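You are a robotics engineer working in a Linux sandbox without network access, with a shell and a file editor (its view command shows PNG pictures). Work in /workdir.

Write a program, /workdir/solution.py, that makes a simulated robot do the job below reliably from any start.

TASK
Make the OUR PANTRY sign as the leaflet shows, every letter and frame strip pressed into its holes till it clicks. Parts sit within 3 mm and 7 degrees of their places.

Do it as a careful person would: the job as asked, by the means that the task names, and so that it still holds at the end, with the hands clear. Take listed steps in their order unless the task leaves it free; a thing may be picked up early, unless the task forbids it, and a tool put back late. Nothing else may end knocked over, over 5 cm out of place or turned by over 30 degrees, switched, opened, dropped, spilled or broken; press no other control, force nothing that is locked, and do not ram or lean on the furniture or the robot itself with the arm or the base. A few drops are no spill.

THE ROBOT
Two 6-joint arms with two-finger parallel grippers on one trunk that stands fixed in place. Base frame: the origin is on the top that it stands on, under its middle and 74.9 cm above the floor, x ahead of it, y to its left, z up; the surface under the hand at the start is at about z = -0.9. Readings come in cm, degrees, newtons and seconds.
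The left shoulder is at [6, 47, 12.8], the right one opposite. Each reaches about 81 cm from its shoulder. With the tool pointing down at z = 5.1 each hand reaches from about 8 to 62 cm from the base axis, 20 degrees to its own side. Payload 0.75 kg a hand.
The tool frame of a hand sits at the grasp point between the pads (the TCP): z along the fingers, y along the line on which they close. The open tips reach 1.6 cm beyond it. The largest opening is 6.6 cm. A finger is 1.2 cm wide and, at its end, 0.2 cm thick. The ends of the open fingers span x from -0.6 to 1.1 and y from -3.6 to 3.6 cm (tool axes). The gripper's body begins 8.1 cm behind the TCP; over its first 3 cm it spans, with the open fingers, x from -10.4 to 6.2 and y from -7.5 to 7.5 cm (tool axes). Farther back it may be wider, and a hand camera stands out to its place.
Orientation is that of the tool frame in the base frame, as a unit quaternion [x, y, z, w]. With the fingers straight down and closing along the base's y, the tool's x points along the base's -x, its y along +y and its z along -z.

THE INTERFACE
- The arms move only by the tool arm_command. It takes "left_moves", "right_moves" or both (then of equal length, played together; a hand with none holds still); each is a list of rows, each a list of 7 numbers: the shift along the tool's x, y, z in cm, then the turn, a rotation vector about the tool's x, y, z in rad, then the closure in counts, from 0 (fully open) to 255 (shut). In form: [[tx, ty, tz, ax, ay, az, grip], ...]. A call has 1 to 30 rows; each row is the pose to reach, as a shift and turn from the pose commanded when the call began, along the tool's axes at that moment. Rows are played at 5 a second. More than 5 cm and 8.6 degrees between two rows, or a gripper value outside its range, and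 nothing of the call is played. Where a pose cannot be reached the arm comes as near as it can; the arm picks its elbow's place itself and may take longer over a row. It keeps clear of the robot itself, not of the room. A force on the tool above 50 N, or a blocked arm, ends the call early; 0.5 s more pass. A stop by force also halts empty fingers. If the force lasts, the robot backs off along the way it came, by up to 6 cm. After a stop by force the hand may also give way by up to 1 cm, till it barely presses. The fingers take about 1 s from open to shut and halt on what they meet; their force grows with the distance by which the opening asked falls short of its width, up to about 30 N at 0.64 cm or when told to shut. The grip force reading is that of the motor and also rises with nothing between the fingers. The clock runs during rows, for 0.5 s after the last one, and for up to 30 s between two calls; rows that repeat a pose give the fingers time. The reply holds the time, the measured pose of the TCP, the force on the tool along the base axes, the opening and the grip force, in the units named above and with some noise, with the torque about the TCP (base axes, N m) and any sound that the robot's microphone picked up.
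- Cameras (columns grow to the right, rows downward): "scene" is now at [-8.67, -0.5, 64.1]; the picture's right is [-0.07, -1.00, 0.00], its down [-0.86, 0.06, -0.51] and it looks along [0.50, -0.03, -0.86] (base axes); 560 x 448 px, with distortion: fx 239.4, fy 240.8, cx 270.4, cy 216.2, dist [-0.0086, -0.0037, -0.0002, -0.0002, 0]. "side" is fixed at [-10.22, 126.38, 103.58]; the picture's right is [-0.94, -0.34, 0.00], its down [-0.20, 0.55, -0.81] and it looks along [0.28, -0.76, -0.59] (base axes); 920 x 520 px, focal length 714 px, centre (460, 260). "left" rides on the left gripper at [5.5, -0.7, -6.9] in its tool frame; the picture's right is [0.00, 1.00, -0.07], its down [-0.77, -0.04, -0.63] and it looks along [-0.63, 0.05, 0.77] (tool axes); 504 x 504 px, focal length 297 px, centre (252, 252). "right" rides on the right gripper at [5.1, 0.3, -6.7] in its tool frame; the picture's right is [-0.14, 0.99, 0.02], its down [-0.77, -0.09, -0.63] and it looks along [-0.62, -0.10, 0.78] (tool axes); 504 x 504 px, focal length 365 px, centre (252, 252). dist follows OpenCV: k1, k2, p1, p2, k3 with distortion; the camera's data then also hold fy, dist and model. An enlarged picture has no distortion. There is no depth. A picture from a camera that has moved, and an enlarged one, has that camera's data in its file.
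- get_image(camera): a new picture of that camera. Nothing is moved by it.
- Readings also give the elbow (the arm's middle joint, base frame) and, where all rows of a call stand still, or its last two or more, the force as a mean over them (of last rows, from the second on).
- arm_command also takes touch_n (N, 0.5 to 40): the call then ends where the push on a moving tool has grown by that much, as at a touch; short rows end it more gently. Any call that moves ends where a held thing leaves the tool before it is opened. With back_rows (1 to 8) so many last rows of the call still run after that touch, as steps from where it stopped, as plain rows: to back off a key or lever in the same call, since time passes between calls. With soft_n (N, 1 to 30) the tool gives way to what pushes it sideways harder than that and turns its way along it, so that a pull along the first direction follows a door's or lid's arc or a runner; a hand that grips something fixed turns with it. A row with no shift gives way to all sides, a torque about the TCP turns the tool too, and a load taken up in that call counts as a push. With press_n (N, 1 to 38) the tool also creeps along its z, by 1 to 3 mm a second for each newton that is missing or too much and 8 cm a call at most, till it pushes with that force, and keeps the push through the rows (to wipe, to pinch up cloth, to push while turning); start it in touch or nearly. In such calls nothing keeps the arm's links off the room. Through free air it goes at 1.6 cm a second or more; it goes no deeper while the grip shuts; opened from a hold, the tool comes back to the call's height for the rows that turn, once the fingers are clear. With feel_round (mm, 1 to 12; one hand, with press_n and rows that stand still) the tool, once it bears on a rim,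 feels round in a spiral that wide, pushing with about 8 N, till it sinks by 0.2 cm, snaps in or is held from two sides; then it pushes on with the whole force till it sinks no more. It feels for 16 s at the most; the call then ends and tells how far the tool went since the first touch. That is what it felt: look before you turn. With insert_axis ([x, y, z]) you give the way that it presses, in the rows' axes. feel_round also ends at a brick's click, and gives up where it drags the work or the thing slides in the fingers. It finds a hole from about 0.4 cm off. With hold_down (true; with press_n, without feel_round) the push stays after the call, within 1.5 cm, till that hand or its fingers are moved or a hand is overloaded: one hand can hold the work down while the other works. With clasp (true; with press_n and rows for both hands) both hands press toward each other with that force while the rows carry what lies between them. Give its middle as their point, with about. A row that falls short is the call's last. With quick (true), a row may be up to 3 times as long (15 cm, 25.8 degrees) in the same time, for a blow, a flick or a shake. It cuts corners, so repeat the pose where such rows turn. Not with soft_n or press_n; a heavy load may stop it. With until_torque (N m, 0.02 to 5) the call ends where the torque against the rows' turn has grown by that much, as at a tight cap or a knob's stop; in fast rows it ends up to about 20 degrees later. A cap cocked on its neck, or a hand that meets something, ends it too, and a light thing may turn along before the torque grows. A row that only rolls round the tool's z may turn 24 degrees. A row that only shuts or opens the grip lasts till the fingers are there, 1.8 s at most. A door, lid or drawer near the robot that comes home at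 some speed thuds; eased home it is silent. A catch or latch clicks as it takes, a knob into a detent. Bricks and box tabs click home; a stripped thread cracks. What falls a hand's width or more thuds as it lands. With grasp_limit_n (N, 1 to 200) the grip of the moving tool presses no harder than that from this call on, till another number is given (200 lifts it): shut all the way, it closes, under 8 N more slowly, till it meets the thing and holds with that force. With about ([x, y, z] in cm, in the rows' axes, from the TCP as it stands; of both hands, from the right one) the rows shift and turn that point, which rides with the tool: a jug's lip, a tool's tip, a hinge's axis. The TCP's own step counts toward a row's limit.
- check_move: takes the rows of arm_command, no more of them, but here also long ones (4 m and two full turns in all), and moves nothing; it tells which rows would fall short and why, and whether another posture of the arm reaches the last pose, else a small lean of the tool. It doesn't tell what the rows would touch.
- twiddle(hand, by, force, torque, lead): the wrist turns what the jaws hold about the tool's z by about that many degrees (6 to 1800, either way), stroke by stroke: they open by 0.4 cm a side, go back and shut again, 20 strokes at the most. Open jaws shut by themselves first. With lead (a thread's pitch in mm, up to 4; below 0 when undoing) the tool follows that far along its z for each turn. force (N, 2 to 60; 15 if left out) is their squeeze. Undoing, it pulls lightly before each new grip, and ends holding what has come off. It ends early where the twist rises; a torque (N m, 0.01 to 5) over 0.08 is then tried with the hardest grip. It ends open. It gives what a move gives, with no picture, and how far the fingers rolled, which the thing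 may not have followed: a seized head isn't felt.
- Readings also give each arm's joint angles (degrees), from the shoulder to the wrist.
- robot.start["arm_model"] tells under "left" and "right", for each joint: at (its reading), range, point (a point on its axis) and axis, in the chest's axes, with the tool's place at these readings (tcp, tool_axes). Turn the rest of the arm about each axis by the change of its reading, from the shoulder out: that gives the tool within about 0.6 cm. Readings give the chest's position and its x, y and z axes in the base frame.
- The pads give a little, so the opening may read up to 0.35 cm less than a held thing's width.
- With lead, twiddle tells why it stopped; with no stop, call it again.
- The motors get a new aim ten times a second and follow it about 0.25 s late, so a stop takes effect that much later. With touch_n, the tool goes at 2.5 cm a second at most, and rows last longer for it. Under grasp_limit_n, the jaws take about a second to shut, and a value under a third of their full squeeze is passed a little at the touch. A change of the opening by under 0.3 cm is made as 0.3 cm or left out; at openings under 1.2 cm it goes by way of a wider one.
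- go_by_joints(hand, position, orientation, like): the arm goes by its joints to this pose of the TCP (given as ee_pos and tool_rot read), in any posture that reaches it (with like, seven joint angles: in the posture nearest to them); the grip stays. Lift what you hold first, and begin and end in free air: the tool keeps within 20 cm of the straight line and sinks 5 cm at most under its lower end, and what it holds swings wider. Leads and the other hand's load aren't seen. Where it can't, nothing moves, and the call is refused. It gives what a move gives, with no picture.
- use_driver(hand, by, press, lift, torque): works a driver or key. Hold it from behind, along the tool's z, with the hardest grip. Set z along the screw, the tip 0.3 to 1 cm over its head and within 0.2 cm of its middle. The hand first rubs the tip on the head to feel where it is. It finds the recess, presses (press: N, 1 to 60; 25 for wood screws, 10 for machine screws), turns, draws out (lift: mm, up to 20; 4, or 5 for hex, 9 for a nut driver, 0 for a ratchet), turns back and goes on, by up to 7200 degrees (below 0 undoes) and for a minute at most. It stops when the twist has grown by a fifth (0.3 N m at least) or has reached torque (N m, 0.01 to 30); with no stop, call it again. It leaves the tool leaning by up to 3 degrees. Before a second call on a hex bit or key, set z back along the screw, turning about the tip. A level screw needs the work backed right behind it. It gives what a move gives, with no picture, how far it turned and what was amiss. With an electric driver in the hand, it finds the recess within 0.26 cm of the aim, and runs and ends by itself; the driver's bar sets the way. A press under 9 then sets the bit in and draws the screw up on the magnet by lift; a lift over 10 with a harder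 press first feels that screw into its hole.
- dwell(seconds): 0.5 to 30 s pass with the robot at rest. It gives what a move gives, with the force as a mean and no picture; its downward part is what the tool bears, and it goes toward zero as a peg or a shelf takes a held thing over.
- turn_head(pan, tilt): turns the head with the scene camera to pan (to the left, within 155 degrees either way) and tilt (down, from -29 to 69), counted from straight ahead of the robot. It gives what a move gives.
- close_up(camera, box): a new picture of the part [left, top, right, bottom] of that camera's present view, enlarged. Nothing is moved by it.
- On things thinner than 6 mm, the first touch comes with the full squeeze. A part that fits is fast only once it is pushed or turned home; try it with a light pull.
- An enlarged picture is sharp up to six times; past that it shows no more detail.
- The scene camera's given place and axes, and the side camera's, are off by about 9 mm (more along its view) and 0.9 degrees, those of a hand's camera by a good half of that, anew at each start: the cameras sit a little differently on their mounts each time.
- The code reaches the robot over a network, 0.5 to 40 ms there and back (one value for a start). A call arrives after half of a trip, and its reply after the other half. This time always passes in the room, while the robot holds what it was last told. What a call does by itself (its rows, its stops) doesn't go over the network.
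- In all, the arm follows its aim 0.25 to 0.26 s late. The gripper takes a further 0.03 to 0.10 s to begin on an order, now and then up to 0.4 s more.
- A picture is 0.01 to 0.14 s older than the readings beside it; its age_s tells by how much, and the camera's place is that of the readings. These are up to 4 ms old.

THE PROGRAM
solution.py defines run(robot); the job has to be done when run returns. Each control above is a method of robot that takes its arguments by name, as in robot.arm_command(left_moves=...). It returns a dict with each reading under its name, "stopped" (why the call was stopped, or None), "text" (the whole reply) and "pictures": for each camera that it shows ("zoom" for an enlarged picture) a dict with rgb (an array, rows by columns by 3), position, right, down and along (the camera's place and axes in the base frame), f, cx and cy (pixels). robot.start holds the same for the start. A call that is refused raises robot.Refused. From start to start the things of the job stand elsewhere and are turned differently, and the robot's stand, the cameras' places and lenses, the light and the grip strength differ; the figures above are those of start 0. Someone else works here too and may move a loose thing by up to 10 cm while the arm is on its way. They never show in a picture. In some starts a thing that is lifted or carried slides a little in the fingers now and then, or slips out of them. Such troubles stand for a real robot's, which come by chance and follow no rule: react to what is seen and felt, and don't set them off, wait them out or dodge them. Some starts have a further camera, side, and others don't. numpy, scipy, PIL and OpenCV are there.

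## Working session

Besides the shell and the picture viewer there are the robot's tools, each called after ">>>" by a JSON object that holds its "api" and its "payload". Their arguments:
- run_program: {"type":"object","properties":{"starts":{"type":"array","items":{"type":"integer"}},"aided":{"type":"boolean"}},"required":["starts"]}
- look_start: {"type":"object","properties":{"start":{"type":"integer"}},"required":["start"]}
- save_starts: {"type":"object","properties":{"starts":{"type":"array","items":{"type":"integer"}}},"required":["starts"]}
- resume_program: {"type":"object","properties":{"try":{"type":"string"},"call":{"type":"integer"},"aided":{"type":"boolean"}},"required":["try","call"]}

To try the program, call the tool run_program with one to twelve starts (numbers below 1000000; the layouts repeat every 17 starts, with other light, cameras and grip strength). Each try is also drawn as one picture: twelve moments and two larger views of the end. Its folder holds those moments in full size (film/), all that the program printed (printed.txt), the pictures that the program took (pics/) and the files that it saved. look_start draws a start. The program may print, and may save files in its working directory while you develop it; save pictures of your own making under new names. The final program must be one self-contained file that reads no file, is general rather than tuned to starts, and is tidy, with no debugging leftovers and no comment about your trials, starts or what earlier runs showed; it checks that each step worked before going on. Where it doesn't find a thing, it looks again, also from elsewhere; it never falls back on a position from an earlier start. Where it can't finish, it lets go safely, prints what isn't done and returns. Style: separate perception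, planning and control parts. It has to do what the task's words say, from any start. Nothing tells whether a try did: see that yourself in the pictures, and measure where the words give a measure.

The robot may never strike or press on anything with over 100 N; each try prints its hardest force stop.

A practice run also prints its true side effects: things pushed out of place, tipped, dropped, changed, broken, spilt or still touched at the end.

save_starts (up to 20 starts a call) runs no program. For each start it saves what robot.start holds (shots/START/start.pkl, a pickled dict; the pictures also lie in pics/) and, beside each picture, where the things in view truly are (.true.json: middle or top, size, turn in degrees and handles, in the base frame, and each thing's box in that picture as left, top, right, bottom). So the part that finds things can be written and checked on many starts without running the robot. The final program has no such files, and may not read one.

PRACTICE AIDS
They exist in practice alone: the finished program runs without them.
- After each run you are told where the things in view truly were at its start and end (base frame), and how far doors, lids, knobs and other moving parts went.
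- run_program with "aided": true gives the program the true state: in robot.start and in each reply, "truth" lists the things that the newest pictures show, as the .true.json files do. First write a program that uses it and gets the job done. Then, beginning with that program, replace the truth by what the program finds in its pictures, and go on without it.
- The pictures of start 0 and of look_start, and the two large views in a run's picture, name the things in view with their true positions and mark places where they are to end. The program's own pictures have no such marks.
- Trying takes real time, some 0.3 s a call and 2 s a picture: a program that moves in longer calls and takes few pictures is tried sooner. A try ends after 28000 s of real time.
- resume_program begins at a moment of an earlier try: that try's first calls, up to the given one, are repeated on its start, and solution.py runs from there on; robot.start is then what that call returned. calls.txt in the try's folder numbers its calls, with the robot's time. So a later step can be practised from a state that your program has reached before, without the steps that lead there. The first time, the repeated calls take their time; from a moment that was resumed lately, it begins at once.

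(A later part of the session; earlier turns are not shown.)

```bash
cd /workdir; cat src/50_control.py; cat dev/rec.py dev/build.sh dev/util.py dev/t5.py dev/t4.py
```

```text
# ======================================================================================
# Control
# ======================================================================================

ROW_TIME = 0.2


class Link:
    """The robot, with its latest readings and a count of the clicks heard."""

    def __init__(self, robot):
        self.robot, self.readings, self.clicks = robot, robot.start, 0

    def call(self, name, **arguments):
        try:
            reply = getattr(self.robot, name)(**arguments)
        except self.robot.Refused as refusal:
            raise Setback(f'{name} was refused: {refusal}') from refusal
        heard = ' '.join(line for line in reply['text'].splitlines() if line.startswith('heard'))
        self.clicks += heard.count('snap') + heard.count('click')
        if 'left_ee_pos' in reply:
            self.readings = reply
            extra = [l for l in reply['text'].split('\n') if not l.startswith(('t:', 'left_', 'right_', 'chest', 'head ', 'left joints allow', 'right joints allow'))]  # DEBUG
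            if extra or reply['stopped']: print('   !!', extra, reply['stopped'])  # DEBUG
        return reply


class Lag:
    """Learns how far each soft joint comes to rest from its command, by its load and its heading."""

    SAG = np.array([0, 1.3, 0.45, 0.35, 0.35, 0]) * DEG
    FRICTION = np.array([0.11, 0.7, 0.42, 0.17, 0.18, 0.2]) * DEG
    SCATTER = np.array([0.08, 0.13, 0.14, 0.12, 0.13, 0.12]) * DEG

    def __init__(self):
        self.weights = np.column_stack([self.SAG, -self.FRICTION, np.zeros((6, 2))])
        spread = np.column_stack([self.SAG * 0.5, np.outer(self.FRICTION, [0.4, 0.3, 0.3])])
        self.covariance = np.array([np.diag(row ** 2) for row in spread])

    @staticmethod
    def _features(load, heading):
        return np.column_stack([load, heading, heading * abs(load), np.ones(6)])

    def expected(self, load, heading):
        return (self.weights * self._features(load, heading)).sum(axis=1)

    def learn(self, load, heading, miss, travel):
        features = self._features(load, heading)
        for joint in np.flatnonzero(heading):
            covariance, row = self.covariance[joint], features[joint]
            covariance += np.diag([0, 1, 0, 1]) * (self.FRICTION[joint] * (0.04 + min(travel / 200, 0.1))) ** 2
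            gain = covariance @ row / (row @ covariance @ row + self.SCATTER[joint] ** 2)
            self.weights[joint] += gain * np.clip(miss[joint], -DEG, DEG)
            covariance -= np.outer(gain, row @ covariance)


class Arm:
    """Moves one arm along paths of joint readings, making up for its sag and friction."""

    DEAD_BAND = np.array([0.06, 0.1, 0.08, 0.12, 0.12, 0.15]) * DEG  # a joint nearer its aim is left alone
    GIVE = np.array([0.15, 0.15, 0.2, 0.6, 0.6, 0.6]) * DEG / 100  # for each N cm

    def __init__(self, link, kinematics):
        self.link, self.kinematics, self.hand = link, kinematics, kinematics.hand
        self.lag, self.opening = Lag(), FULL_GAP
        self._lose_track()

    @property
    def q(self):
        return self.kinematics.joints_in(self.link.readings)

    @property
    def pose(self):
        return self.kinematics.tool_pose(self.q)

    @property
    def gap(self):
        return self.link.readings[self.hand + '_finger_gap']

    @property
    def force(self):
        readings = self.link.readings
        return np.array(readings.get(self.hand + '_mean force', readings[self.hand + '_force']))

    def joints_for(self, pose):
        q = self.kinematics.joints_for(pose)
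        if q is None:
            raise Setback(f'a pose is out of reach of the {self.hand} hand')
        return q

    def _lose_track(self):
        self.aim, self.tracked = self.q, False
        self.command = self.kinematics.forward(self.aim)

    def jump(self, q):
        """Goes through free air by the robot's own planner, which also fixes the commanded pose."""
        pose = self.kinematics.forward(q - self.lag.expected(self.kinematics.load(q), np.zeros(6)))
        reply = self.link.call('go_by_joints', hand=self.hand, position=pose[:3, 3].tolist(),
                               orientation=Rotation.from_matrix(pose[:3, :3]).as_quat().tolist())
        self.command, self.aim, self.tracked = pose, q, True
        self._check(reply)

    def _check(self, reply):
        if reply['stopped'] or 'out of reach' in reply['text']:
            self._lose_track()
            raise Setback(f'the {self.hand} arm stopped: {reply["stopped"] or "out of reach"}')

    def _play(self, targets):
        """Plays commanded poses, one a row."""
        grip = float(np.clip(255 * (1 - self.opening / FULL_GAP), 0, 255))
        poses = []
        for pose in targets:
            last = poses[-1] if poses else self.command
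            step = difference(pose, last)
            count = int(max(norm(step[:3]) / 4.5, norm(step[3:]) / (7.5 * DEG))) + 1
            poses += [nudged(last, step * (k + 1) / count) for k in range(count)]
        while poses:
            steps = [to_vector(inv(self.command) @ pose) for pose in poses[:30]]
            steps = list(itertools.takewhile(lambda step: norm(step[3:]) < 2.6, steps))
            reply = self.link.call('arm_command', **{self.hand + '_moves': [[*step.tolist(), grip] for step in steps]})
            self.command, poses = poses[len(steps) - 1], poses[len(steps):]
            self._check(reply)

    def follow(self, path, free=True, push=0.0, rest=1):
        """Follows joint readings row by row; push is added to the commands. In free air it learns its lag."""
        load, reached, heading, commands = self.kinematics.load, self.q, np.zeros(6), []
        travel = 40 * abs(path[-1] - reached)[:5].max()
        for q in path:
            heading = np.where(abs(q - reached) > self.DEAD_BAND, np.sign(q - reached), heading)
            reached = np.where((q - reached) * heading > 0, q, reached)
            commands.append(self.kinematics.forward(q + push - self.lag.expected(load(q), heading)))
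        self.aim = path[-1]
        self._play(commands + commands[-1:] * rest)
        if free:
            self.lag.learn(load(self.aim), heading, self.q - self.aim, travel)

    @staticmethod
    def _eased(rows):
        """Shares of a way that takes so many rows at full speed, with a gentle start and end."""
        count = int(np.ceil(rows + min(2 * rows, 1.9)))
        speeds = np.minimum(np.minimum(np.arange(1, count + 1) / 2, np.arange(count, 0, -1) ** 1.5 / 5), 1)
        return np.cumsum(speeds) / speeds.sum()

    def travel(self, way, speed):
        """Runs through a list of joint readings at an even pace."""
        poses = [self.kinematics.forward(q) for q in way]
        steps = [difference(*pair) for pair in zip(poses[1:], poses)]
        marks = np.cumsum([0] + [max(norm(step[:3]) / speed, norm(step[3:]) / 0.62, 1e-3) for step in steps])
        times = self._eased(marks[-1] / ROW_TIME) * marks[-1]
        self.follow(np.column_stack([np.interp(times, marks, angles) for angles in np.transpose(way)]))

    def glide(self, pose, speed=8.0, **options):
        """Takes the tool to a true pose along a straight line."""
        start = self.kinematics.tool_pose(self.aim)
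        step = difference(pose, start)
        rows = max(norm(step[:3]), norm(step[3:]) * 20, 1e-3) / speed / ROW_TIME
        self.follow([self.joints_for(nudged(start, share * step)) for share in self._eased(rows)], **options)

    def miss(self, pose, points):
        """How far points that ride with the tool are from where they would be with the tool at the pose."""
        return transform(self.pose, points) - transform(pose, points)

    def home_in(self, pose, points, tolerance, axis=UP):
        """Comes to a pose along an axis in free air, and corrects till the points are on their line."""
        self.glide(shifted(pose, axis * 0.6))
        for back in (0.25, 0.15, 0.1, 0.05, 0, 0):
            self.glide(shifted(pose, axis * back), speed=3)
            print('   home', back, self.miss(pose, points).ravel())  # DEBUG
            if norm(np.cross(self.miss(pose, points), axis), axis=1).max() < tolerance:
                break

    def set_opening(self, opening):
        self.opening = min(opening, FULL_GAP)
        self._play([self.command] * 2)

    def press(self, point, limit, slide):
        """Presses straight down on a point, harder and harder till a click, and tells whether one came.
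        It gives up at the limit of force, or when the tool has sunk by the slide."""
        start, clicks = self.pose, self.link.clicks
        q = self.joints_for(shifted(start, -0.2 * UP))
        force = 7.0
        while self.link.clicks == clicks and force < 1.5 * limit:
            self.follow([q], free=False, push=-force * self.GIVE * self.kinematics.jacobian(q, point)[2], rest=2)
            print('   press', force, difference(self.pose, start)[:3], self.force)  # DEBUG
            if norm(self.force) > limit - 2 or start[2, 3] - self.pose[2, 3] > slide:
                break
            force += np.clip((limit - norm(self.force)) / 2, 3, 7)
        self.follow([self.q], free=False)
        return self.link.clicks > clicks


def slide_between(arm, goal, load):
    """Lowers a strip that only just fits between two others: one end first, up against its neighbour."""
    ends = transform(load.pose, load.shape.corners)
    height = load.shape.height

    def tool(along, up, pitch):
        return goal @ make_pose(rot_y(pitch * DEG), (along, 0, up)) @ inv(load.pose)

    arm.home_in(tool(-0.4, height + 0.6, 3.2), ends, 0.2)
    for step in ((-0.4, height + 0.05, 3.2), (0.1, height, 3.2), (0.2, height - 0.15, 2), (0.2, height - 0.4, 0)):
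        arm.glide(tool(*step), speed=2, free=False)
        print('   slide', step, to_vector(inv(goal) @ arm.pose @ load.pose) * [1, 1, 1, 57, 57, 57], arm.force)  # DEBUG


def lower_pegs(arm, goal, load, nudges):
    """Lowers a held part till its pegs are in their holes, trying each nudge (x, y, turn) of the goal."""
    shape = load.shape
    tips = transform(load.pose, shape.peg_tips)
    for x, y, turn in nudges:
        tried = goal @ make_pose(rot_z(turn), (x, y, 0))
        seat = tried @ inv(load.pose)
        if shape.kind == 'short strip':
            slide_between(arm, tried, load)
            arm.glide(shifted(seat, UP * (shape.peg_length + 0.25)), speed=2, free=False)
        else:
            arm.home_in(shifted(seat, UP * (shape.peg_length + 0.2)), tips, 0.09)
        for height in (0.7, 0.45, 0.2, -0.1):
            arm.glide(shifted(seat, UP * height), speed=3, free=False)
            left = arm.miss(seat, tips)[:, 2].mean()
            print('   down', height, arm.miss(seat, tips).ravel(), arm.force)  # DEBUG
            if left > height + 0.42:
                break
        if left < 0.33:
            return True
        arm.glide(shifted(seat, UP * (left + 0.7)), speed=3, free=False)
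    return False



# ---- development recorder ----
import pickle as _pk, builtins as _bi, traceback as _tb
class _Rec:
    def __init__(s, robot):
        s._r=robot; s.start=robot.start; s.Refused=robot.Refused; s.n=0; s.log=[('start',{},s._strip(robot.start))]
    def _strip(s,r):
        d={k:v for k,v in r.items() if k!='pictures'}
        d['pictures']={c:{k:v for k,v in p.items() if k!='rgb'} for c,p in r.get('pictures',{}).items()}
        return d
    def __getattr__(s,name):
        f=getattr(s._r,name)
        def g(**kw):
            try: r=f(**kw)
            except s.Refused as e:
                s.n+=1; s.log.append((name,kw,{'refused':str(e),'pictures':{}})); print('REFUSED',name,e); raise
            s.n+=1; s.log.append((name,kw,s._strip(r)))
            return r
        return g
_REC=[None]; _OUT=[None]
def print(*a,**k):
    if _OUT[0] is None: return _bi.print(*a,**k)
    _bi.print('[%d]'%_REC[0].n,*a,file=_OUT[0],flush=True)
_run=run
def run(robot):
    np.set_printoptions(precision=2,suppress=True,linewidth=200)
    _REC[0]=rec=_Rec(robot); _OUT[0]=open('log.txt','w')
    try: _run(rec)
    except Exception:
        print(_tb.format_exc()); _bi.print(_tb.format_exc()[-600:])
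    finally: _pk.dump(rec.log,open('log.pkl','wb'))
def dump(name,x):
    if name=='cal': x=(*x[:3],{h:np.r_[k.offsets,k.give,to_vector(inv(k.stated_mount)@k.mount)] for h,k in x[3].items()},x[4])
    _pk.dump(x,open(name+'.pkl','wb'))
#!/bin/bash
cd /workdir
cat src/*.py > dev/sol.py
if [ "$1" = final ]; then cat src/*.py | grep -v '# DEBUG$' > solution.py; else cat src/*.py $1 dev/rec.py > solution.py; fi
python3 -m py_compile solution.py
import pickle,glob,cv2,numpy as np,sys,os
np.set_printoptions(precision=3,suppress=True,linewidth=200)
def rundir(n):
    return glob.glob('/workdir/runs/%03d_*'%int(n))[0]
def load(n,images=True):
    """returns log with rgb restored"""
    d=rundir(n); L=pickle.load(open(d+'/log.pkl','rb'))
    files=sorted(glob.glob(d+'/pics/*.png'),key=lambda f:int(os.path.basename(f).split('_')[0]))
    first=[f for f in files if os.path.basename(f).startswith('000_')]; files=[f for f in files if f not in first]
    need=sum(len(r['pictures']) for _,_,r in L[1:]); files=files[len(files)-need:]
    k=0
    for i,(name,kw,r) in enumerate(L):
        for c,p in r['pictures'].items():
            if i==0: f=d+'/pics/000_%s.png'%c
            else: f=files[k]; k+=1
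            p['file']=f; p['call']=i; p['camera']=kw.get('camera',c)
            if images and os.path.exists(f): p['rgb']=cv2.imread(f)[:,:,::-1].copy()
    return L
def pic(L,i):
    p=list(L[i][2]['pictures'].values())[0]
    if 'rgb' not in p: p['rgb']=cv2.imread(p['file'])[:,:,::-1].copy()
    return p
import sys; sys.path.insert(0,'dev')
from util import *
from mont import mont
L=load(int(sys.argv[1]),False)
mont([pic(L,int(i))['rgb'][:,:,::-1] for i in sys.argv[4:]],'dev/a.jpg',int(sys.argv[2]),float(sys.argv[3]))
import sys,time; sys.path.insert(0,'dev')
from util import *
from sol import *
from mont import mont
def draw(v,parts,z=2,others=()):
    im=cv2.resize(np.uint8(v.rgb[:,:,::-1]),None,fx=z,fy=z,interpolation=cv2.INTER_CUBIC)
    cs,_=cv2.findContours(cv2.resize(v.covered,None,fx=z,fy=z),cv2.RETR_LIST,cv2.CHAIN_APPROX_SIMPLE); cv2.drawContours(im,cs,-1,(255,100,0),1)
    for p in parts:
        e=shown_edges(v,p,others)
        for uv,o in zip(v.project(e.points),e.outline): cv2.circle(im,tuple(np.int32(((uv+.5)*z-.5)*16)),12,(0,255,0) if o else (0,0,255),-1,cv2.LINE_AA,4)
    return im
if __name__=='__main__':
    L=load(7); cam=stated_pose(pic(L,5)); V=[View(pic(L,i),cam) for i in (6,7,8)]
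    s=sight_sign(V[0],.7,1.); sc=33.3/33.6; C=s.camera.copy(); C[:3,3]*=sc; sign=make_pose(rot_z(-85*DEG),(27,.8,.6)); cam=sign@C
    for v in V: v.pose=cam
    table=.6-1.3*sc; ims=[]
    b=fit_part(Part(Board(sc),nudged(sign,[.2,.1,0,0,0,.01])),spread_of(1,.1,.3,3),V[:1]); print(b.score,difference(b.pose,sign)); 
    for v,kinds,c in((V[1],LETTER_OUTLINES,(32,30)),(V[2],STRIP_SIZES,(34,-28))):
        S=[Shape(k,sc) for k in kinds]; t=time.time(); F=[]
        for tipped in (0,1): F+=search(v,S,table,c,13,tipped); print(time.time()-t)
        F.sort(key=lambda p:-p.score); K=[]
        for p in F[:26]:
            o=any(overlap(p,k) for k in K); print(p.shape.kind,round(p.score,2),round(float(p.raw),2),p.middle,round(yaw_of(p.pose)/DEG),colour_of(p,v),o)
            if not o: K.append(p)
        ims.append(draw(v,K))
    mont(ims,'dev/a.jpg',2,.75)
```

```bash
cd /workdir; cat src/60_job.py
```

```text
# ======================================================================================
# The job
# ======================================================================================

HEAD_POSES = ((0, 57), (20, 57), (-20, 57), (0, 45), (0, 68))
PARKING = np.array([26.0, 58.0, 22.0])
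ATTEMPTS = 6


@dataclass
class Grip:
    """A part in a hand: the load has its pose in the tool frame, and the origin is where it was taken from."""
    arm: Arm
    hold: Hold
    load: Part
    origin: np.ndarray

    @property
    def part(self):
        return Part(self.load.shape, self.arm.pose @ self.load.pose)

    @property
    def firm(self):
        return -0.45 < self.arm.gap - self.hold.width < 0.2


class Job:
    def __init__(self, robot):
        self.link = Link(robot)
        self.kinematics = {hand: Kinematics(robot.start, hand) for hand in HANDS}
        self.arms = {hand: Arm(self.link, self.kinematics[hand]) for hand in HANDS}
        self.eyes = Eyes(self.link, self.kinematics)
        self.bench = self.planner = self.grip = None
        self.surveyed = False

    def run(self):
        going = self.persist(self.set_up)
        for _ in range(2):
            while going and self.bench.open_slots:
                going = self.persist(self.install, self.bench.open_slots[0])
            going = going and self.persist(self.check_sign)
            if not going or not self.bench.open_slots:
                break
        self.persist(self.clear_hands)
        left = self.bench.open_slots if self.bench else SLOTS
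        print('Not done: ' + ', '.join(slot[0] for slot in left) if left else 'The sign is complete.')

    def persist(self, step, *arguments):
        """Tries a step again after each setback, a few times, and tells whether it worked."""
        for attempt in range(ATTEMPTS):
            try:
                if attempt:
                    self.recover()
                step(*arguments)
                return True
            except Setback as setback:
                print(f'Setback: {setback}')
        return False

    def recover(self):
        """Gets the hands into free air, and takes nothing on the table for known."""
        self.surveyed = False
        if self.grip and not self.grip.firm:
            self.grip = None
        for arm in sorted(self.arms.values(), key=self.carries):
            if not self.carries(arm) and arm.opening < arm.gap + 0.3 < FULL_GAP:
                arm.set_opening(arm.gap + 0.7)
            if self.bench and not self.parked(arm):
                self.lift(arm, max(self.bench.holder_top + HOVER + 2.5 - arm.pose[2, 3], 0.5))

    def carries(self, arm):
        return self.grip is not None and self.grip.arm is arm

    # ----- moving about -----

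    @staticmethod
    def parking(arm):
        return arm.kinematics.inverse(make_pose(DOWN, PARKING * (1, arm.kinematics.side, 1)))

    def parked(self, arm):
        return abs(arm.aim - self.parking(arm)).max() < 5 * DEG

    def park(self, *hands):
        for arm in map(self.arms.get, hands):
            if not self.parked(arm):
                self.move(arm, self.parking(arm))

    def move(self, arm, q):
        if not arm.tracked:
            arm.jump(arm.aim)
        load = self.grip.load if self.carries(arm) else None
        arm.travel(self.planner.path(arm.hand, arm.aim, q, load), speed=14 if load else 20)
        if load and not self.grip.firm:
            raise Setback(f'the {load.shape.kind} has slipped')

    @staticmethod
    def lift(arm, height):
        arm.glide(shifted(arm.kinematics.tool_pose(arm.aim), UP * height), speed=5, free=False)

    def clear_hands(self):
        """Lays down what is still held, and takes both hands away from the work."""
        if self.grip:
            self.set_down(self.grip.origin)
        if self.planner:
            self.park(*HANDS)

    # ----- getting to know the place -----

    def set_up(self):
        """Finds the sign and the leaflet, then uses the sign's holes to measure the errors of arms and cameras."""
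        for arm in self.arms.values():
            arm.jump(self.parking(arm))
        sight = self.first_sight()
        arms = [self.sight_from_postures(arm) for arm in self.arms.values()]
        pose, scale, camera, misfit = calibrate(self.bench.sign.pose, self.eyes.overview.stated, [sight], arms)
        print('CAL', pose[:3, 3], yaw_of(pose) / DEG, scale * 33.6, misfit, [len(a[1]) for a in arms])  # DEBUG
        if misfit > 2:
            raise Setback('the views of the sign do not agree')
        self.eyes.overview.pose = camera
        self.map_bench(pose, scale)
        dump('cal', (pose, scale, camera, self.kinematics, self.bench.leaflet.pose))  # DEBUG

    def first_sight(self):
        height = SIGN_SIZE[2] - 0.6
        for pan, tilt in HEAD_POSES:
            self.eyes.turn_head(pan, tilt)
            for x, y in ((33, -3), (33, 14), (33, -20), (22, -3)):
                view = self.eyes.scene(np.array([x, y, height]), 52)
                sight = sight_sign(view, height, 1.0, least=20)
                if sight:
                    scale = (view.eye[2] - height) / sight.camera[2, 3]
                    pose = view.pose @ inv(make_pose(sight.camera[:3, :3], sight.camera[:3, 3] * scale))
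                    pose = make_pose(rot_z(yaw_of(pose)), at_height(pose[:3, 3], height))
                    self.eyes.overview.pose = pose @ make_pose(sight.camera[:3, :3], sight.camera[:3, 3] * scale)
                    self.map_bench(pose, scale)
                    return sight
        raise Setback('the sign is not in sight')

    def map_bench(self, sign_pose, scale):
        bench = Bench(sign_pose, scale)
        for x, y in ((52, 0), (52, 15), (52, -15)):
            bench.leaflet = find_leaflet(self.eyes.scene(np.array([x, y, 0]), 75), bench.sign, bench.table)
            print('leaflet', bench.leaflet.score, bench.leaflet.middle, yaw_of(bench.leaflet.pose) / DEG)  # DEBUG
            if bench.leaflet.score > 0.5:
                self.bench, self.planner = bench, Planner(bench, self.kinematics)
                return
        raise Setback('the leaflet is not in sight')

    def sight_from_postures(self, arm):
        kinematics, views, sights = arm.kinematics, [], []
        camera = View(self.link.robot.start['pictures'][arm.hand], kinematics.mount)
        for hull in finger_hulls(FULL_GAP, 0.2):
            camera.cover(hull)
        arm.opening = FULL_GAP
        for posture in self.planner.calibration_postures(arm.hand, camera, 9):
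            self.move(arm, posture)
            view, q = self.eyes.hand(arm.hand)
            views.append(view)
            sights.append((q, sight_sign(view, self.bench.sign.pose[2, 3], self.bench.scale)))
        self.park(arm.hand)
        sights = [(q, sight) for q, sight in sights if sight]
        if len(sights) < 6:
            raise Setback(f'the {arm.hand} camera saw too little of the sign')
        return kinematics, sights, find_finger_ends(views, FULL_GAP, kinematics.stated_mount)

    def find_sign(self):
        """Looks for the sign anew, with the arms out of the way."""
        self.park(*HANDS)
        sign = self.bench.sign
        for width, turn in ((56, 40), (80, 180)):
            view = self.eyes.scene(sign.middle, width)
            seen = find_body(view, sign.shape, sign.pose, width / 4, turn)
            print('sign', seen.score, difference(seen.pose, sign.pose))  # DEBUG
            if seen.score > 0.7:
                sign.pose = seen.pose
                return view
        raise Setback('the sign is not in sight')

    def survey(self):
        """Finds the sign and the loose parts: from the head, and what is still lacking then from the hands."""
        bench = self.bench
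        middle = self.find_sign()
        left, right = (self.eyes.scene(np.array([32, y, bench.table]), 54) for y in (30, -30))
        tiles = [(view, (x, y), 12) for x in (20, 43) for view, y in
                 ((left, 41), (left, 19), (middle, 0), (right, -19), (right, -41))]
        bench.loose = take_stock(bench, tiles)
        bench.loose = take_stock(bench, tiles, bench.loose, any_way=True)
        for x, y in grid((32, 16, 46), (0, 20, -20, 38, -38)):
            if any(part.shape.kind == bench.open_slots[0][0] for part in bench.loose):
                break
            views = self.look_from(np.array([x, y, bench.table]), [UP], 30)
            bench.loose = take_stock(bench, [(view, (x, y), 12) for view in views], bench.loose, any_way=True)
        bench.holder_marks += [replace(part) for part in bench.loose]
        self.surveyed = True
        print('stock', ' '.join(f'{p.shape.kind[0]}{p.middle[:2].round(1)}{p.score:.2f}' for p in bench.loose))  # DEBUG

    def look_from(self, point, directions, distance):
        """Pictures of a point from these directions, taken with the nearer hand."""
        arm = self.arms[HANDS[int(point[1] < 0)]]
        self.park(other_hand(arm.hand))
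        arm.opening, views = FULL_GAP, []
        for direction in directions:
            q = self.planner.viewpoint(arm.hand, point, direction, distance)
            if q is not None:
                self.move(arm, q)
                views.append(self.eyes.hand(arm.hand)[0])
                views[-1].slack = 0.08
        return views

    def check_sign(self):
        """Looks whether every part is in its place, and opens the slots of those that are not."""
        self.find_sign()
        view, seated = self.eyes.scene(self.bench.sign.middle, 44), self.bench.seated
        for slot, part in zip(list(self.bench.sign.shape.seated), seated):
            print('check', slot[0], support(part, [view], seated))  # DEBUG
            if support(part, [view], seated) < 0.55:
                del self.bench.sign.shape.seated[slot]
                self.surveyed = False

    # ----- one part -----

    def install(self, slot):
        print('=====', slot, self.link.readings['t'])  # DEBUG
        for _ in range(5):
            route = self.planner.route(self.grip.part, slot, self.grip.hold) if self.grip else self.pick_up(slot)
            if route is None:
                self.set_down(self.grip.origin)
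            elif route.action == 'set down':
                self.set_down(route.target)
            elif route.action == 'hand over':
                self.hand_over(route.target, route.next_hold)
            elif self.insert(route.target):
                return self.bench.seat(slot)
        raise Setback(f'the {slot[0]} does not get to its place')

    def inspect(self, part, views):
        seen = pose_from_sides(part, views, self.bench)
        if seen.score < 0.55:
            raise Setback(f'the {part.shape.kind} is not where it was')
        part.pose, part.inspected = seen.pose, True

    def approach(self, slot):
        """Brings a hand over the part for a slot, and measures the part with that hand's camera."""
        if not self.surveyed:
            self.survey()
        for part in self.bench.loose:
            if part.shape.kind == slot[0] and not part.shape.is_letter and not part.inspected:
                across = np.cross(UP, part.pose[:3, 0])
                self.inspect(part, self.look_from(part.middle, [unit(UP + across * way) for way in (0.5, -0.5)], 22))
        for _ in range(3):
            part, route = self.planner.choose(slot)
            print('route', route.action, route.hold.hand, round(route.cost, 1), route.hold.width, route.hold.tool[:3, 2])  # DEBUG
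            arm, planned = self.arms[route.hold.hand], part.pose
            self.park(other_hand(arm.hand))
            arm.opening = FULL_GAP
            self.move(arm, arm.joints_for(shifted(part.pose @ route.hold.tool, UP * (HOVER + 0.8))))
            view, _ = self.eyes.hand(arm.hand)
            if not part.inspected:
                self.inspect(part, [view])
            others = [other for other in self.bench.loose + self.bench.seated if other is not part]
            seen = fit_part(part, (0.3, 0.3, 0.02, 0.1, 0.1, 2), [view], others)
            print('   hover', round(seen.score, 2), difference(seen.pose, part.pose) * [1, 1, 1, 57, 57, 57])  # DEBUG
            if seen.score < 0.55:
                raise Setback(f'the {part.shape.kind} is not where it was')
            part.pose, change = seen.pose, difference(seen.pose, planned)
            if norm(change[:3]) < 0.6 and norm(change[3:]) < 8 * DEG:
                return part, route, self.planner.finger_play(route.hold, part, others)
        raise Setback(f'the {slot[0]} does not look the same twice')

    def pick_up(self, slot):
        part, route, play = self.approach(slot)
        hold, arm = route.hold, self.arms[route.hold.hand]
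        self.grip = self.take_hold(part, hold, max(play, 0.2), UP)
        self.bench.loose.remove(part)
        self.lift(arm, max(self.bench.holder_top - part.pose[2, 3], 0) + HOVER)
        if not self.grip.firm:
            raise Setback(f'the {part.shape.kind} did not come along')
        return route

    def take_hold(self, part, hold, play, axis):
        """Brings the fingers round a part along an axis and shuts them. A hold that fails is shunned after."""
        arm, tool = self.arms[hold.hand], part.pose @ hold.tool
        arm.opening = min(hold.width + 2 * play, FULL_GAP)
        ends = on_fingers(FINGER_END, arm.opening)
        arm.home_in(shifted(tool, axis * 1.7), ends, play / 2, axis)
        for back in (0.5, 0.15, 0, 0, 0):
            arm.glide(shifted(tool, axis * back), speed=4, free=False)
            miss = arm.miss(tool, ends).mean(axis=0)
            if miss @ axis > back + 0.4:
                hold.cost += 1.5
                arm.glide(shifted(tool, axis * 3), free=False)
                raise Setback(f'the fingers met something on their way to the {part.shape.kind}')
            if norm(miss) < 0.13:
                break
        arm.set_opening(0)
        grip = Grip(arm, hold, Part(part.shape, between_fingers(inv(arm.pose) @ part.pose, hold)), part.pose)
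        print('   grasp', miss, arm.miss(tool, ends).mean(axis=0), play, arm.gap - hold.width, arm.force)  # DEBUG
        if not grip.firm:
            hold.cost += 1.5
            arm.set_opening(max(hold.width, arm.gap) + 2 * play)
            arm.glide(shifted(tool, axis * 3), free=False)
            raise Setback(f'the fingers did not get the {part.shape.kind}')
        return grip

    def measure_load(self, q, views):
        grip = self.grip
        load = pose_in_hand(grip.load, grip.hold, grip.arm.kinematics.tool_pose(q), views)
        print('   load', round(load.score, 2), to_vector(inv(grip.load.pose) @ load.pose) * [1, 1, 1, 57, 57, 57])  # DEBUG
        if load.score > 0.4:
            grip.load = load

    def carry_over(self, pose, height):
        arm = self.grip.arm
        self.park(other_hand(arm.hand))
        self.move(arm, arm.joints_for(shifted(pose @ inv(self.grip.load.pose), UP * height)))

    def let_go(self, others, height):
        """Opens the fingers as far as the neighbours allow, and lifts the hand."""
        grip, part = self.grip, self.grip.part
        grip.arm.set_opening(grip.hold.width + 2 * max(self.planner.finger_play(grip.hold, part, others), 0.25))
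        self.grip = None
        self.lift(grip.arm, height)

    def set_down(self, pose):
        arm, shape = self.grip.arm, self.grip.load.shape
        height = max(self.bench.holder_top - pose[2, 3], 0) + HOVER
        self.carry_over(pose, height)
        view, q = self.eyes.hand(arm.hand)
        self.measure_load(q, [view])
        tool = pose @ inv(self.grip.load.pose)
        arm.home_in(shifted(tool, UP), [FINGER_END], 0.12)
        for above in (0.6, 0.25, 0):
            arm.glide(shifted(tool, UP * above), speed=3, free=False)
            if arm.miss(tool, FINGER_END)[2] > above + 0.3:
                break
        part = self.grip.part
        self.let_go(self.bench.loose + self.bench.seated, height)
        self.bench.loose.append(Part(shape, part.pose))

    def hand_over(self, pose, hold):
        """Holds the part out in the air, and has the other hand take it."""
        giver, taker = self.grip.arm, self.arms[hold.hand]
        self.carry_over(pose, 0)
        tool = self.grip.part.pose @ hold.tool
        taker.opening = FULL_GAP
        self.move(taker, taker.joints_for(self.stand_off(taker, tool)))
        taker.glide(shifted(tool, -4.5 * tool[:3, 2]))
        views = [self.eyes.hand(taker.hand)[0], self.eyes.hand(giver.hand)[0]]
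        views[1].slack = 0.1
        part = best_fit([self.grip.part], (0.2, 0.4, 0.4, 4, 4, 4), views, frame=self.grip.part.pose, reach=0.7)
        print('   offered', round(part.score, 2), to_vector(inv(self.grip.part.pose) @ part.pose) * [1, 1, 1, 57, 57, 57])  # DEBUG
        try:
            grip = self.take_hold(part, hold, 0.8, -(part.pose @ hold.tool)[:3, 2])
            giver.set_opening(self.grip.hold.width + 1.6)
            self.grip = replace(grip, origin=self.grip.origin)
        finally:
            empty = taker if self.carries(giver) else giver
            tool = empty.pose
            empty.glide(shifted(tool, -4 * tool[:3, 2]), free=False)
            empty.glide(self.stand_off(empty, tool), speed=14)

    @staticmethod
    def stand_off(arm, tool):
        """A pose drawn back from a handover, toward the arm's own side."""
        return shifted(tool, -5 * tool[:3, 2] + (0, 12 * arm.kinematics.side, 0))

    def sight_seat(self, place):
        """Measures the sign and the held part. Gives the part's seat (a pose on the sign) where the arm has to
        put it, or None if the sign is not where it was."""
        sign, held = self.bench.sign, self.grip.part
        view, q = self.eyes.hand(self.grip.arm.hand)
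        scene = self.eyes.scene((sign.middle + held.middle) / 2, 42)
        true = fit_part(sign, (1, 1, 0.01, 0.01, 0.01, 3), [scene], [held], reach=0.7)
        seen = fit_part(true, (0.3, 0.3, 0.05, 0.1, 0.1, 1), [view], [held])
        print('   sign', round(true.score, 2), difference(true.pose, sign.pose) * [1, 1, 1, 57, 57, 57], round(seen.score, 2), difference(seen.pose @ place, true.pose @ place) * [1, 1, 1, 57, 57, 57])  # DEBUG
        if min(true.score, seen.score) < 0.6:
            return None
        sign.pose = true.pose
        scene.pose = seen.pose @ inv(true.pose) @ scene.pose
        self.measure_load(q, [view] if held.shape.is_letter else [view, scene])
        return seen.pose @ place

    def insert(self, goal):
        """Puts the held part into its holes and presses it home. False if the sign has moved meanwhile."""
        arm, shape = self.grip.arm, self.grip.load.shape
        place = inv(self.bench.sign.pose) @ goal
        twist = 0.2 / norm(shape.pegs[0])
        for nudges in ([(0, 0, 0)] * 2, [(0, 0, 0), (0.2, 0, 0), (-0.2, 0, 0)],
                       [(0, 0.2, 0), (0, -0.2, 0), (0, 0, twist), (0, 0, -twist)]):
            self.carry_over(self.bench.sign.pose @ place, HOVER)
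            seat = self.sight_seat(place)
            if seat is None:
                self.find_sign()
                return False
            clicks = self.link.clicks
            if lower_pegs(arm, seat, self.grip.load, nudges):
                self.press_home(seat, clicks)
                return True
            self.lift(arm, HOVER - 1.5)
        raise Setback(f'the pegs of the {shape.kind} do not find their holes')

    def press_home(self, seat, clicks):
        """Presses the part till it clicks: as it is held, and if that is not enough, with the finger ends."""
        arm, hold, shape = self.grip.arm, self.grip.hold, self.grip.load.shape
        centre = shape.pegs.mean(axis=0)
        if self.link.clicks == clicks:
            arm.press(transform(arm.pose, FINGER_END), limit=30, slide=0.25)
        self.let_go(self.bench.seated, HOVER)
        for point in (centre, *shape.pegs, centre):
            if self.link.clicks > clicks:
                return
            site, arm.opening = press_site(shape, hold.tool[:3, :3], point)
            tool = seat @ site
            if arm.kinematics.joints_for(shifted(tool, UP * HOVER)) is None:
                continue
            arm.glide(shifted(tool, UP * 1.5), speed=4)
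            arm.home_in(shifted(tool, UP * 0.5), [FINGER_END], 0.15)
            arm.glide(shifted(tool, UP * -0.1), speed=2, free=False)
            arm.press(transform(tool, FINGER_END), limit=44, slide=0.8)
            self.lift(arm, HOVER - 1)
        if self.link.clicks == clicks:
            raise Setback(f'the {shape.kind} does not click')


def run(robot):
    Job(robot).run()
```

```bash
cd /workdir; dev/build.sh; wc -l solution.py
```

```text
2083 solution.py
```

>>> {"api": "run_program", "payload": {"starts": [3], "aided": true}}

```text
start 3: the program ran to its end; ended at 678 s after 464 calls; force stops 0; side effects: none; picture: runs/009_start3/film.png
truly, at the start (base frame, cm): sign board middle [30.7, -0.6, 0.1], turned 173.0 degrees; o-shaped letter middle [35.7, 29.3, 1.1], turned -92.0 degrees; u-shaped letter middle [28.4, 35.0, 1.1], turned -92.0 degrees; r-shaped letter middle [43.1, 28.9, 1.1], turned -92.0 degrees; p-shaped letter middle [35.8, 34.7, 1.1], turned -93.0 degrees; a-shaped letter middle [27.9, 24.2, 1.1], turned -92.0 degrees; n-shaped letter middle [43.3, 34.4, 1.1], turned 88.0 degrees; t-shaped letter middle [35.4, 23.9, 1.1], turned -92.0 degrees; r-shaped letter middle [28.2, 29.6, 1.1], turned -92.0 degrees; y-shaped letter middle [42.9, 23.6, 1.1], turned -92.0 degrees; long frame strip middle [21.4, -20.9, 1.3], turned 179.0 degrees; long frame strip middle [21.2, -28.9, 1.3], turned 179.0 degrees; short frame strip middle [21.3, -24.9, 1.3], turned 89.0 degrees; short frame strip middle [21.1, -33.0, 1.3], turned 89.0 degrees; letter board middle [35.6, 29.3, 0.2], turned -92.0 degrees; pantry sign leaflet middle [59.0, -5.5, 12.8], turned -99.0 degrees
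truly, at the end (base frame, cm): sign board middle [30.7, -0.7, 0.1], turned 173.0 degrees; o-shaped letter middle [34.8, -4.8, 1.1], turned 173.0 degrees; u-shaped letter middle [30.3, -4.2, 1.1], turned 172.0 degrees; r-shaped letter middle [24.4, 3.6, 1.1], turned 173.0 degrees; p-shaped letter middle [42.3, 1.4, 1.1], turned 173.0 degrees; a-shaped letter middle [37.8, 1.9, 1.1], turned 173.0 degrees; n-shaped letter middle [33.4, 2.5, 1.1], turned 173.0 degrees; t-shaped letter middle [28.9, 3.0, 1.1], turned 173.0 degrees; r-shaped letter middle [25.7, -3.6, 1.1], turned 173.0 degrees; y-shaped letter middle [19.9, 4.1, 1.1], turned 173.0 degrees; long frame strip middle [31.8, 8.0, 1.2], turned 173.0 degrees; long frame strip middle [29.6, -9.5, 1.2], turned 173.0 degrees; short frame strip middle [15.5, 1.2, 1.2], turned 173.0 degrees; short frame strip middle [45.9, -2.6, 1.2], turned 173.0 degrees; striped tea towel middle [-0.4, -74.6, 2.0], its own corners [[9.7, -82.9, 1.1], [0.3, -69.1, 0.2], [4.2, -69.1, 1.2], [-10.0, -84.6, 0.2]], 29% lying open; letter board middle [35.5, 29.3, 0.2], turned -92.0 degrees
```

```bash
cd /workdir; grep -v 'home\|down\|press' runs/009_start3/log.txt | cut -c1-170
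```

```text
[7] leaflet 0.8555555555555555 [51.03 -2.45 -0.59] -8.725699941728498
[47] CAL [31.41 -0.54  0.76] 173.37546180504387 32.23481898286267 1.0816550774603686 [8, 9]
[48] leaflet 0.5222222222222223 [50.26 -6.5  -0.48] -8.6546496007855
[48] ===== ('U', 0.02, 3.61, 0) 79.8
[49] sign 1.0 [ 0. -0.  0. -0. -0. -0.]
[51]    spare short strip [48.19  0.52  1.68] 0.7280701754385965 [0.81 0.7  0.54]
[51]    spare P [43.79 29.33  1.44] 0.825 [0.53 0.58 0.69]
[51]    spare P [28.81 29.9   1.41] 0.8148148148148148 [0.57 0.61 0.73]
[51]    spare R [43.5  31.66  1.67] 0.5679012345679012 [0.55 0.6  0.73]
[51] stock l[ 21.9 -28.9]1.00 l[ 22.1 -20.9]1.00 s[ 22.1 -24.9]1.00 s[ 22. -33.]1.00 Y[43.5 23.8]1.00 U[29.  35.1]0.96 T[36.  24.2]0.94 O[36.3 29.5]0.93 P[36.4 34.8]0.89 
[51] route insert left 0.6 3.9142280193476093 [ 0.    0.26 -0.97]
[53]    sides U 0.88 [28.87 35.06 -0.02] [-0.    0.01  1.  ]
[53]    hover 0.82 [-0.01 -0.01  0.    0.02 -0.03  0.06]
[59]    grasp [-0.02 -0.03  0.02] [ 0.05 -0.02 -0.01] 0.45 -0.13422801934760953 [-0.31  0.82  3.95]
[63]    sign 1.0 [ 0.01  0.   -0.   -0.   -0.    0.  ] 1.0 [ 0.06 -0.03  0.03  0.01 -0.02  0.01]
[63]    load 0.97 [-0.01  0.04  0.01  0.35  0.24  0.17]
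[83]    sign 1.0 [-0.    0.01 -0.   -0.   -0.   -0.01] 1.0 [ 0.06 -0.02  0.01  0.02 -0.02  0.  ]
[83]    load 0.97 [-0.   -0.    0.   -0.17  0.38  0.22]
[90]    !! ['heard: snap'] None
[93] ===== ('R', 4.825, 3.615, 0) 147.2
[93] route insert left 1.0 4.202038903123169 [ 0.  0. -1.]
[96]    sides R 0.82 [43.6  29.06  0.09] [-0.01  0.    1.  ]
[96]    hover 0.81 [0.   0.01 0.02 0.02 0.   0.04]
[96] route insert left 1.0 4.202038903123169 [ 0.  0. -1.]
[98]    sides R 0.81 [28.63 29.63  0.05] [-0.01  0.01  1.  ]
[98]    hover 0.79 [-0.    0.01  0.01  0.02  0.    0.16]
[103]    grasp [-0.04  0.05  0.11] [0.   0.1  0.11] 0.6 0.007961096876830887 [ 0.49 -0.43  3.37]
[107]    sign 1.0 [ 0.01 -0.01 -0.   -0.   -0.   -0.04] 1.0 [ 0.03  0.02  0.02  0.04 -0.11  0.04]
[107]    load 0.89 [-0.02  0.01  0.03  0.13  0.25  1.45]
[115]    !! ['heard: snap'] None
[118] ===== ('O', -4.79, 3.64, 0) 183.7
[118] route insert left 1.1 4.518630875276284 [-0.26  0.   -0.97]
[120]    sides O 0.85 [36.12 29.39  0.02] [0.01 0.   1.  ]
[120]    hover 0.8 [-0.01 -0.01  0.   -0.02 -0.01 -0.39]
[126]    grasp [ 0.01  0.02 -0.04] [-0.02  0.07 -0.13] 0.6 -0.14863087527628416 [ 0.1  -0.27  4.16]
[130]    sign 0.91 [ 0.    0.   -0.    0.   -0.   -0.02] 0.79 [ 0.01 -0.02  0.03  0.08 -0.03  0.13]
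[130]    load 0.82 [ 0.    0.01  0.02  0.59 -0.77  0.32]
[147]    !! ['heard: snap'] None
[150] ===== ('A', -7.01, -3.67, 0) 224.4
[150] route insert left 0.3 3.7319477929564218 [ 0.  0. -1.]
[153]    sides A 0.86 [28.48 24.28 -0.02] [-0.01  0.01  1.  ]
[153]    hover 0.82 [-0.01 -0.01 -0.    0.   -0.03  0.01]
[159]    grasp [-0.03  0.08  0.04] [-0.07  0.02  0.02] 0.6 -0.10194779295642187 [0.24 0.   4.74]
[163]    sign 0.86 [-0.02  0.01 -0.    0.   -0.    0.03] 1.0 [ 0.02  0.01  0.06 -0.02 -0.09  0.06]
[163]    load 0.82 [-0.02  0.06 -0.    0.51 -0.06 -0.49]
[170]    !! ['heard: snap'] None
[173] ===== ('N', -2.34, -3.66, 0) 258.3
[173] route insert left 0.9 4.240413687626576 [ 0.  0. -1.]
[175]    sides N 0.81 [43.79 34.54  0.03] [-0. -0.  1.]
[175]    hover 0.78 [-0.01 -0.01  0.01 -0.03 -0.01  0.05]
[181]    grasp [ 0.07 -0.02  0.11] [ 0.02 -0.02  0.07] 0.6 -0.03041368762657637 [ 0.35 -0.31  2.69]
[185]    sign 0.86 [ 0.01 -0.01 -0.    0.   -0.   -0.04] 0.95 [ 0.01  0.02  0.04 -0.01 -0.04  0.1 ]
[185]    load 0.8 [ 0.02 -0.05  0.07 -0.34  0.52 -0.98]
[192]    !! ['heard: snap'] None
[195] ===== ('P', -11.69, -3.73, 0) 287.6
[195] route insert left 1.2 3.7031667045788654 [ 0.    0.26 -0.97]
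[197]    sides P 0.89 [36.26 34.75 -0.01] [-0.    0.01  1.  ]
[197]    hover 0.9 [-0.01 -0.    0.    0.02 -0.04  0.19]
[203]    grasp [-0.08  0.01 -0.06] [ 0.05 -0.02 -0.04] 0.6 -0.1531667045788656 [-0.49  0.25  1.4 ]
[207]    sign 0.84 [-0.   -0.01  0.    0.   -0.    0.02] 0.87 [ 0.04  0.03  0.07 -0.01 -0.    0.01]
[207]    load 0.84 [0.01 0.05 0.06 0.56 0.48 0.4 ]
[214]    !! ['heard: snap'] None
[217] ===== ('R', 7.075, -3.675, 0) 316.8
[217] route insert left 0.3 3.6935730084530136 [ 0.  0. -1.]
[219]    hover 0.84 [-0.14  0.1   0.02  0.01 -0.01  0.42]
[224]    grasp [-0.02  0.04  0.09] [-0.03  0.01  0.1 ] 0.6 -0.22357300845301342 [0.32 0.03 3.25]
[228]    sign 0.87 [-0.01  0.01 -0.   -0.   -0.   -0.01] 0.87 [ 0.04 -0.01  0.02  0.02  0.02  0.07]
[228]    load 0.88 [ 0.01  0.02  0.08  0.67  0.03 -0.12]
[237]    !! ['heard: snap'] None
[240] ===== ('T', 2.3, -3.67, 0) 347.8
[240] route insert left 0.5 4.441881306269468 [ 0.  0. -1.]
[243]    sides T 0.96 [35.81 24.15  0.06] [-0.01 -0.    1.  ]
[243]    hover 0.98 [-0.01  0.02  0.01  0.02  0.02  0.08]
[249]    grasp [-0.05 -0.01 -0.06] [-0.03  0.01 -0.04] 0.6 -0.07188130626946787 [ 0.81 -0.66 -0.01]
[253]    sign 0.84 [-0.   -0.01 -0.   -0.   -0.    0.01] 0.7 [ 0.02  0.03  0.03  0.06 -0.1   0.08]
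[253]    load 0.9 [-0.01 -0.01  0.03  0.01  0.2   0.68]
[264]    !! ['heard: snap'] None
[267] ===== ('Y', 11.75, -3.62, 0) 384.6
[267] route insert left 0.3 1.0553065738437184 [ 0.  0. -1.]
[269]    sides Y 0.94 [43.34 23.85  0.08] [-0.    0.01  1.  ]
[269]    hover 0.89 [ 0.01  0.01  0.01  0.   -0.03  0.07]
[275]    grasp [ 0.05  0.   -0.05] [ 0.07  0.   -0.02] 0.6 -0.11530657384371845 [ 4.63 -3.44 -0.9 ]
[279]    sign 0.94 [ 0.01 -0.   -0.   -0.   -0.   -0.02] 0.89 [ 0.05  0.01 -0.    0.03 -0.02  0.08]
[279]    load 0.95 [-0.01  0.03  0.02  1.02 -0.01  0.28]
[287]    !! ['heard: snap'] None
[290] ===== ('long strip', 0, 9.2, 0) 414.0
[296]    pegs [(np.float64(1.0), np.float64(0.0)), (np.float64(-0.07), np.float32(0.03)), (np.float64(-1.0), np.float32(0.04)), (np.float64(0.07), np.float64(0.02))]
[296]    sides long strip 0.81 [ 21.92 -28.85  -0.08] [-0.    0.07  1.  ]
[302]    pegs [(np.float64(1.0), np.float64(0.0)), (np.float64(-0.04), np.float32(0.02)), (np.float64(-1.0), np.float32(0.04)), (np.float64(0.04), np.float64(0.02))]
[302]    sides long strip 0.82 [ 22.11 -20.85  -0.18] [-0.    0.04  1.  ]
[302] route insert right 0.3 1.5349913801363175 [ 0.  0. -1.]
[304]    hover 1.0 [ 0.14 -0.08  0.01  0.   -0.04 -0.14]
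[310]    grasp [-0.07 -0.01  0.07] [-0.13 -0.05 -0.06] 0.6 -0.09499138013631758 [0.03 0.66 2.07]
[314]    sign 0.82 [-0.02 -0.01  0.   -0.    0.    0.03] 0.81 [ 0.01 -0.02  0.09 -0.02  0.05 -0.13]
[314]    load 0.97 [-0.09 -0.    0.01 -0.04  0.12 -0.03]
[332]    !! ['heard: snap'] None
[335] ===== ('long strip', 0, -9.2, 0) 482.0
[335] route insert right 3.0 1.5349913801363175 [-0.71  0.   -0.71]
[338]    hover 1.0 [-0.01 -0.27 -0.01 -0.   -0.   -0.44]
[343] Setback: the fingers met something on their way to the long strip
[346] ===== ('long strip', 0, -9.2, 0) 499.9
[349] sign 0.8535911602209945 [-0.02 -0.03  0.   -0.   -0.   -0.  ]
[351]    spare short strip [48.29  1.26  1.68] 0.7543859649122807 [0.79 0.7  0.54]
[351] stock l[ 22.2 -20.9]1.00 s[ 22.1 -24.9]1.00 s[ 22. -33.]1.00
[356]    pegs [(np.float64(1.0), np.float64(0.0)), (np.float64(-0.04), np.float32(0.03)), (np.float64(-1.0), np.float32(0.03)), (np.float64(0.04), np.float64(0.02))]
[356]    sides long strip 0.82 [ 22.08 -20.88  -0.18] [-0.    0.04  1.  ]
[356] route insert right 3.2 1.5349913801363175 [-0.71  0.   -0.71]
[358]    hover 0.95 [ 0.16 -0.2  -0.01  0.   -0.01 -0.35]
[363]    grasp [0.05 0.03 0.08] [0.06 0.03 0.09] 0.6 -0.09499138013631758 [-0.24  0.79  2.57]
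[367]    sign 0.89 [-0.01  0.    0.   -0.   -0.   -0.02] 0.88 [-0.    0.   -0.06  0.06  0.11 -0.07]
[367]    load 0.76 [-0.03 -0.01  0.19 -1.13 -0.43  0.45]
[383]    !! ['heard: snap'] None
[386] ===== ('short strip', -16, 0, 90) 561.4
[391]    pegs [(np.float64(1.0), np.float64(0.0)), (np.float64(-0.06), np.float32(0.03)), (np.float64(-1.0), np.float32(0.06)), (np.float64(0.06), np.float32(0.06))]
[391]    sides short strip 0.88 [ 22.12 -24.88  -0.14] [0.01 0.06 1.  ]
[395]    pegs [(np.float64(1.0), np.float64(0.0)), (np.float64(-0.1), np.float32(0.08)), (np.float64(-1.0), np.float32(0.07)), (np.float64(0.1), np.float32(0.04))]
[395]    sides short strip 0.85 [ 21.94 -32.89  -0.09] [0.01 0.07 1.  ]
[395] route insert right 1.4 1.5349913801363175 [-0.26  0.   -0.97]
[397]    hover 1.0 [ 0.13 -0.1   0.01  0.   -0.01  0.06]
[403]    grasp [0.05 0.05 0.02] [0.07 0.02 0.  ] 0.6 -0.09499138013631758 [0.32 2.49 2.84]
[407]    sign 0.84 [-0.01 -0.    0.    0.    0.01  0.06] 0.78 [ 0.07  0.05  0.15  0.01 -0.08 -0.01]
[407]    load 0.98 [0.05 0.01 0.03 0.16 0.7  0.03]
[410]    slide (-0.4, np.float64(1.7768653026533572), 3.2) [-0.4   0.02  1.63  0.07  3.05  0.13] [-3.1 -3.1 -0.1]
[411]    slide (0.1, np.float64(1.7268653026533571), 3.2) [-0.04  0.01  1.54 -0.21  3.07  0.2 ] [ 8.6  8.2 -0.8]
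[412]    slide (0.2, np.float64(1.5768653026533572), 2) [ 0.02 -0.    1.8   0.14  2.22  0.41] [-7.1 -7.  -0.9]
[413]    slide (0.2, np.float64(1.3268653026533572), 0) [-0.02 -0.03  1.58  0.35  0.27  0.29] [-6.9 -7.4 -0.7]
[419]    !! ['heard: snap'] None
[422] ===== ('short strip', 16, 0, 90) 619.2
[422] route insert right 0.7 1.5349913801363175 [ 0.  0. -1.]
[424]    hover 1.0 [-0.06  0.01 -0.01  0.   -0.    0.11]
[430]    grasp [0.04 0.02 0.  ] [ 0.04  0.02 -0.04] 0.6 -0.09499138013631758 [0.66 1.58 2.42]
[434]    sign 0.98 [-0.   -0.04  0.   -0.   -0.   -0.2 ] 0.91 [ 0.02 -0.14 -0.02 -0.03 -0.    0.23]
[434]    load 0.91 [-0.02  0.05 -0.01  2.7   0.22 -0.01]
[437]    slide (-0.4, np.float64(1.7768653026533572), 3.2) [-0.39  0.    1.62  0.04  2.96 -0.06] [0.8 1.  2. ]
[438]    slide (0.1, np.float64(1.7268653026533571), 3.2) [-0.01 -0.06  1.79 -0.05  3.52 -0.06] [ 2.4 10.6 -1.9]
[439]    slide (0.2, np.float64(1.5768653026533572), 2) [-0.   -0.01  1.7  -0.04  2.31 -0.06] [-2.3 -6.6 -0.9]
[440]    slide (0.2, np.float64(1.3268653026533572), 0) [-0.02  0.11  1.44  0.12  0.24 -0.  ] [-2.2 -7.   0.1]
[449]    slide (-0.4, np.float64(1.7768653026533572), 3.2) [-0.39 -0.05  1.72 -0.05  3.02  0.11] [-0.8  2.   1.3]
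[450]    slide (0.1, np.float64(1.7268653026533571), 3.2) [-0.03  0.05  1.91  0.07  3.67 -0.08] [ 3.5 10.1 -1.5]
[451]    slide (0.2, np.float64(1.5768653026533572), 2) [-0.02  0.03  1.84  0.27  2.44 -0.06] [-0.7 -5.3 -0.2]
[452]    slide (0.2, np.float64(1.3268653026533572), 0) [-0.04  0.02  1.53  0.03  0.49 -0.04] [-0.5 -5.8 -0.2]
[458]    !! ['heard: snap'] None
[463] sign 0.8253424657534246 [-0.04  0.01  0.   -0.   -0.    0.  ]
[464] check U 0.8117647058823529
[464] check R 0.6176470588235294
[464] check O 0.8875
[464] check A 0.8589743589743589
[464] check N 0.6595744680851063
[464] check P 0.8
[464] check R 0.7904761904761904
[464] check T 0.8846153846153846
[464] check Y 0.9367088607594937
[464] check long strip 0.912621359223301
[464] check long strip 0.9805825242718447
[464] check short strip 0.6931818181818182
[464] check short strip 0.9886363636363636
[464] The sign is complete.
```

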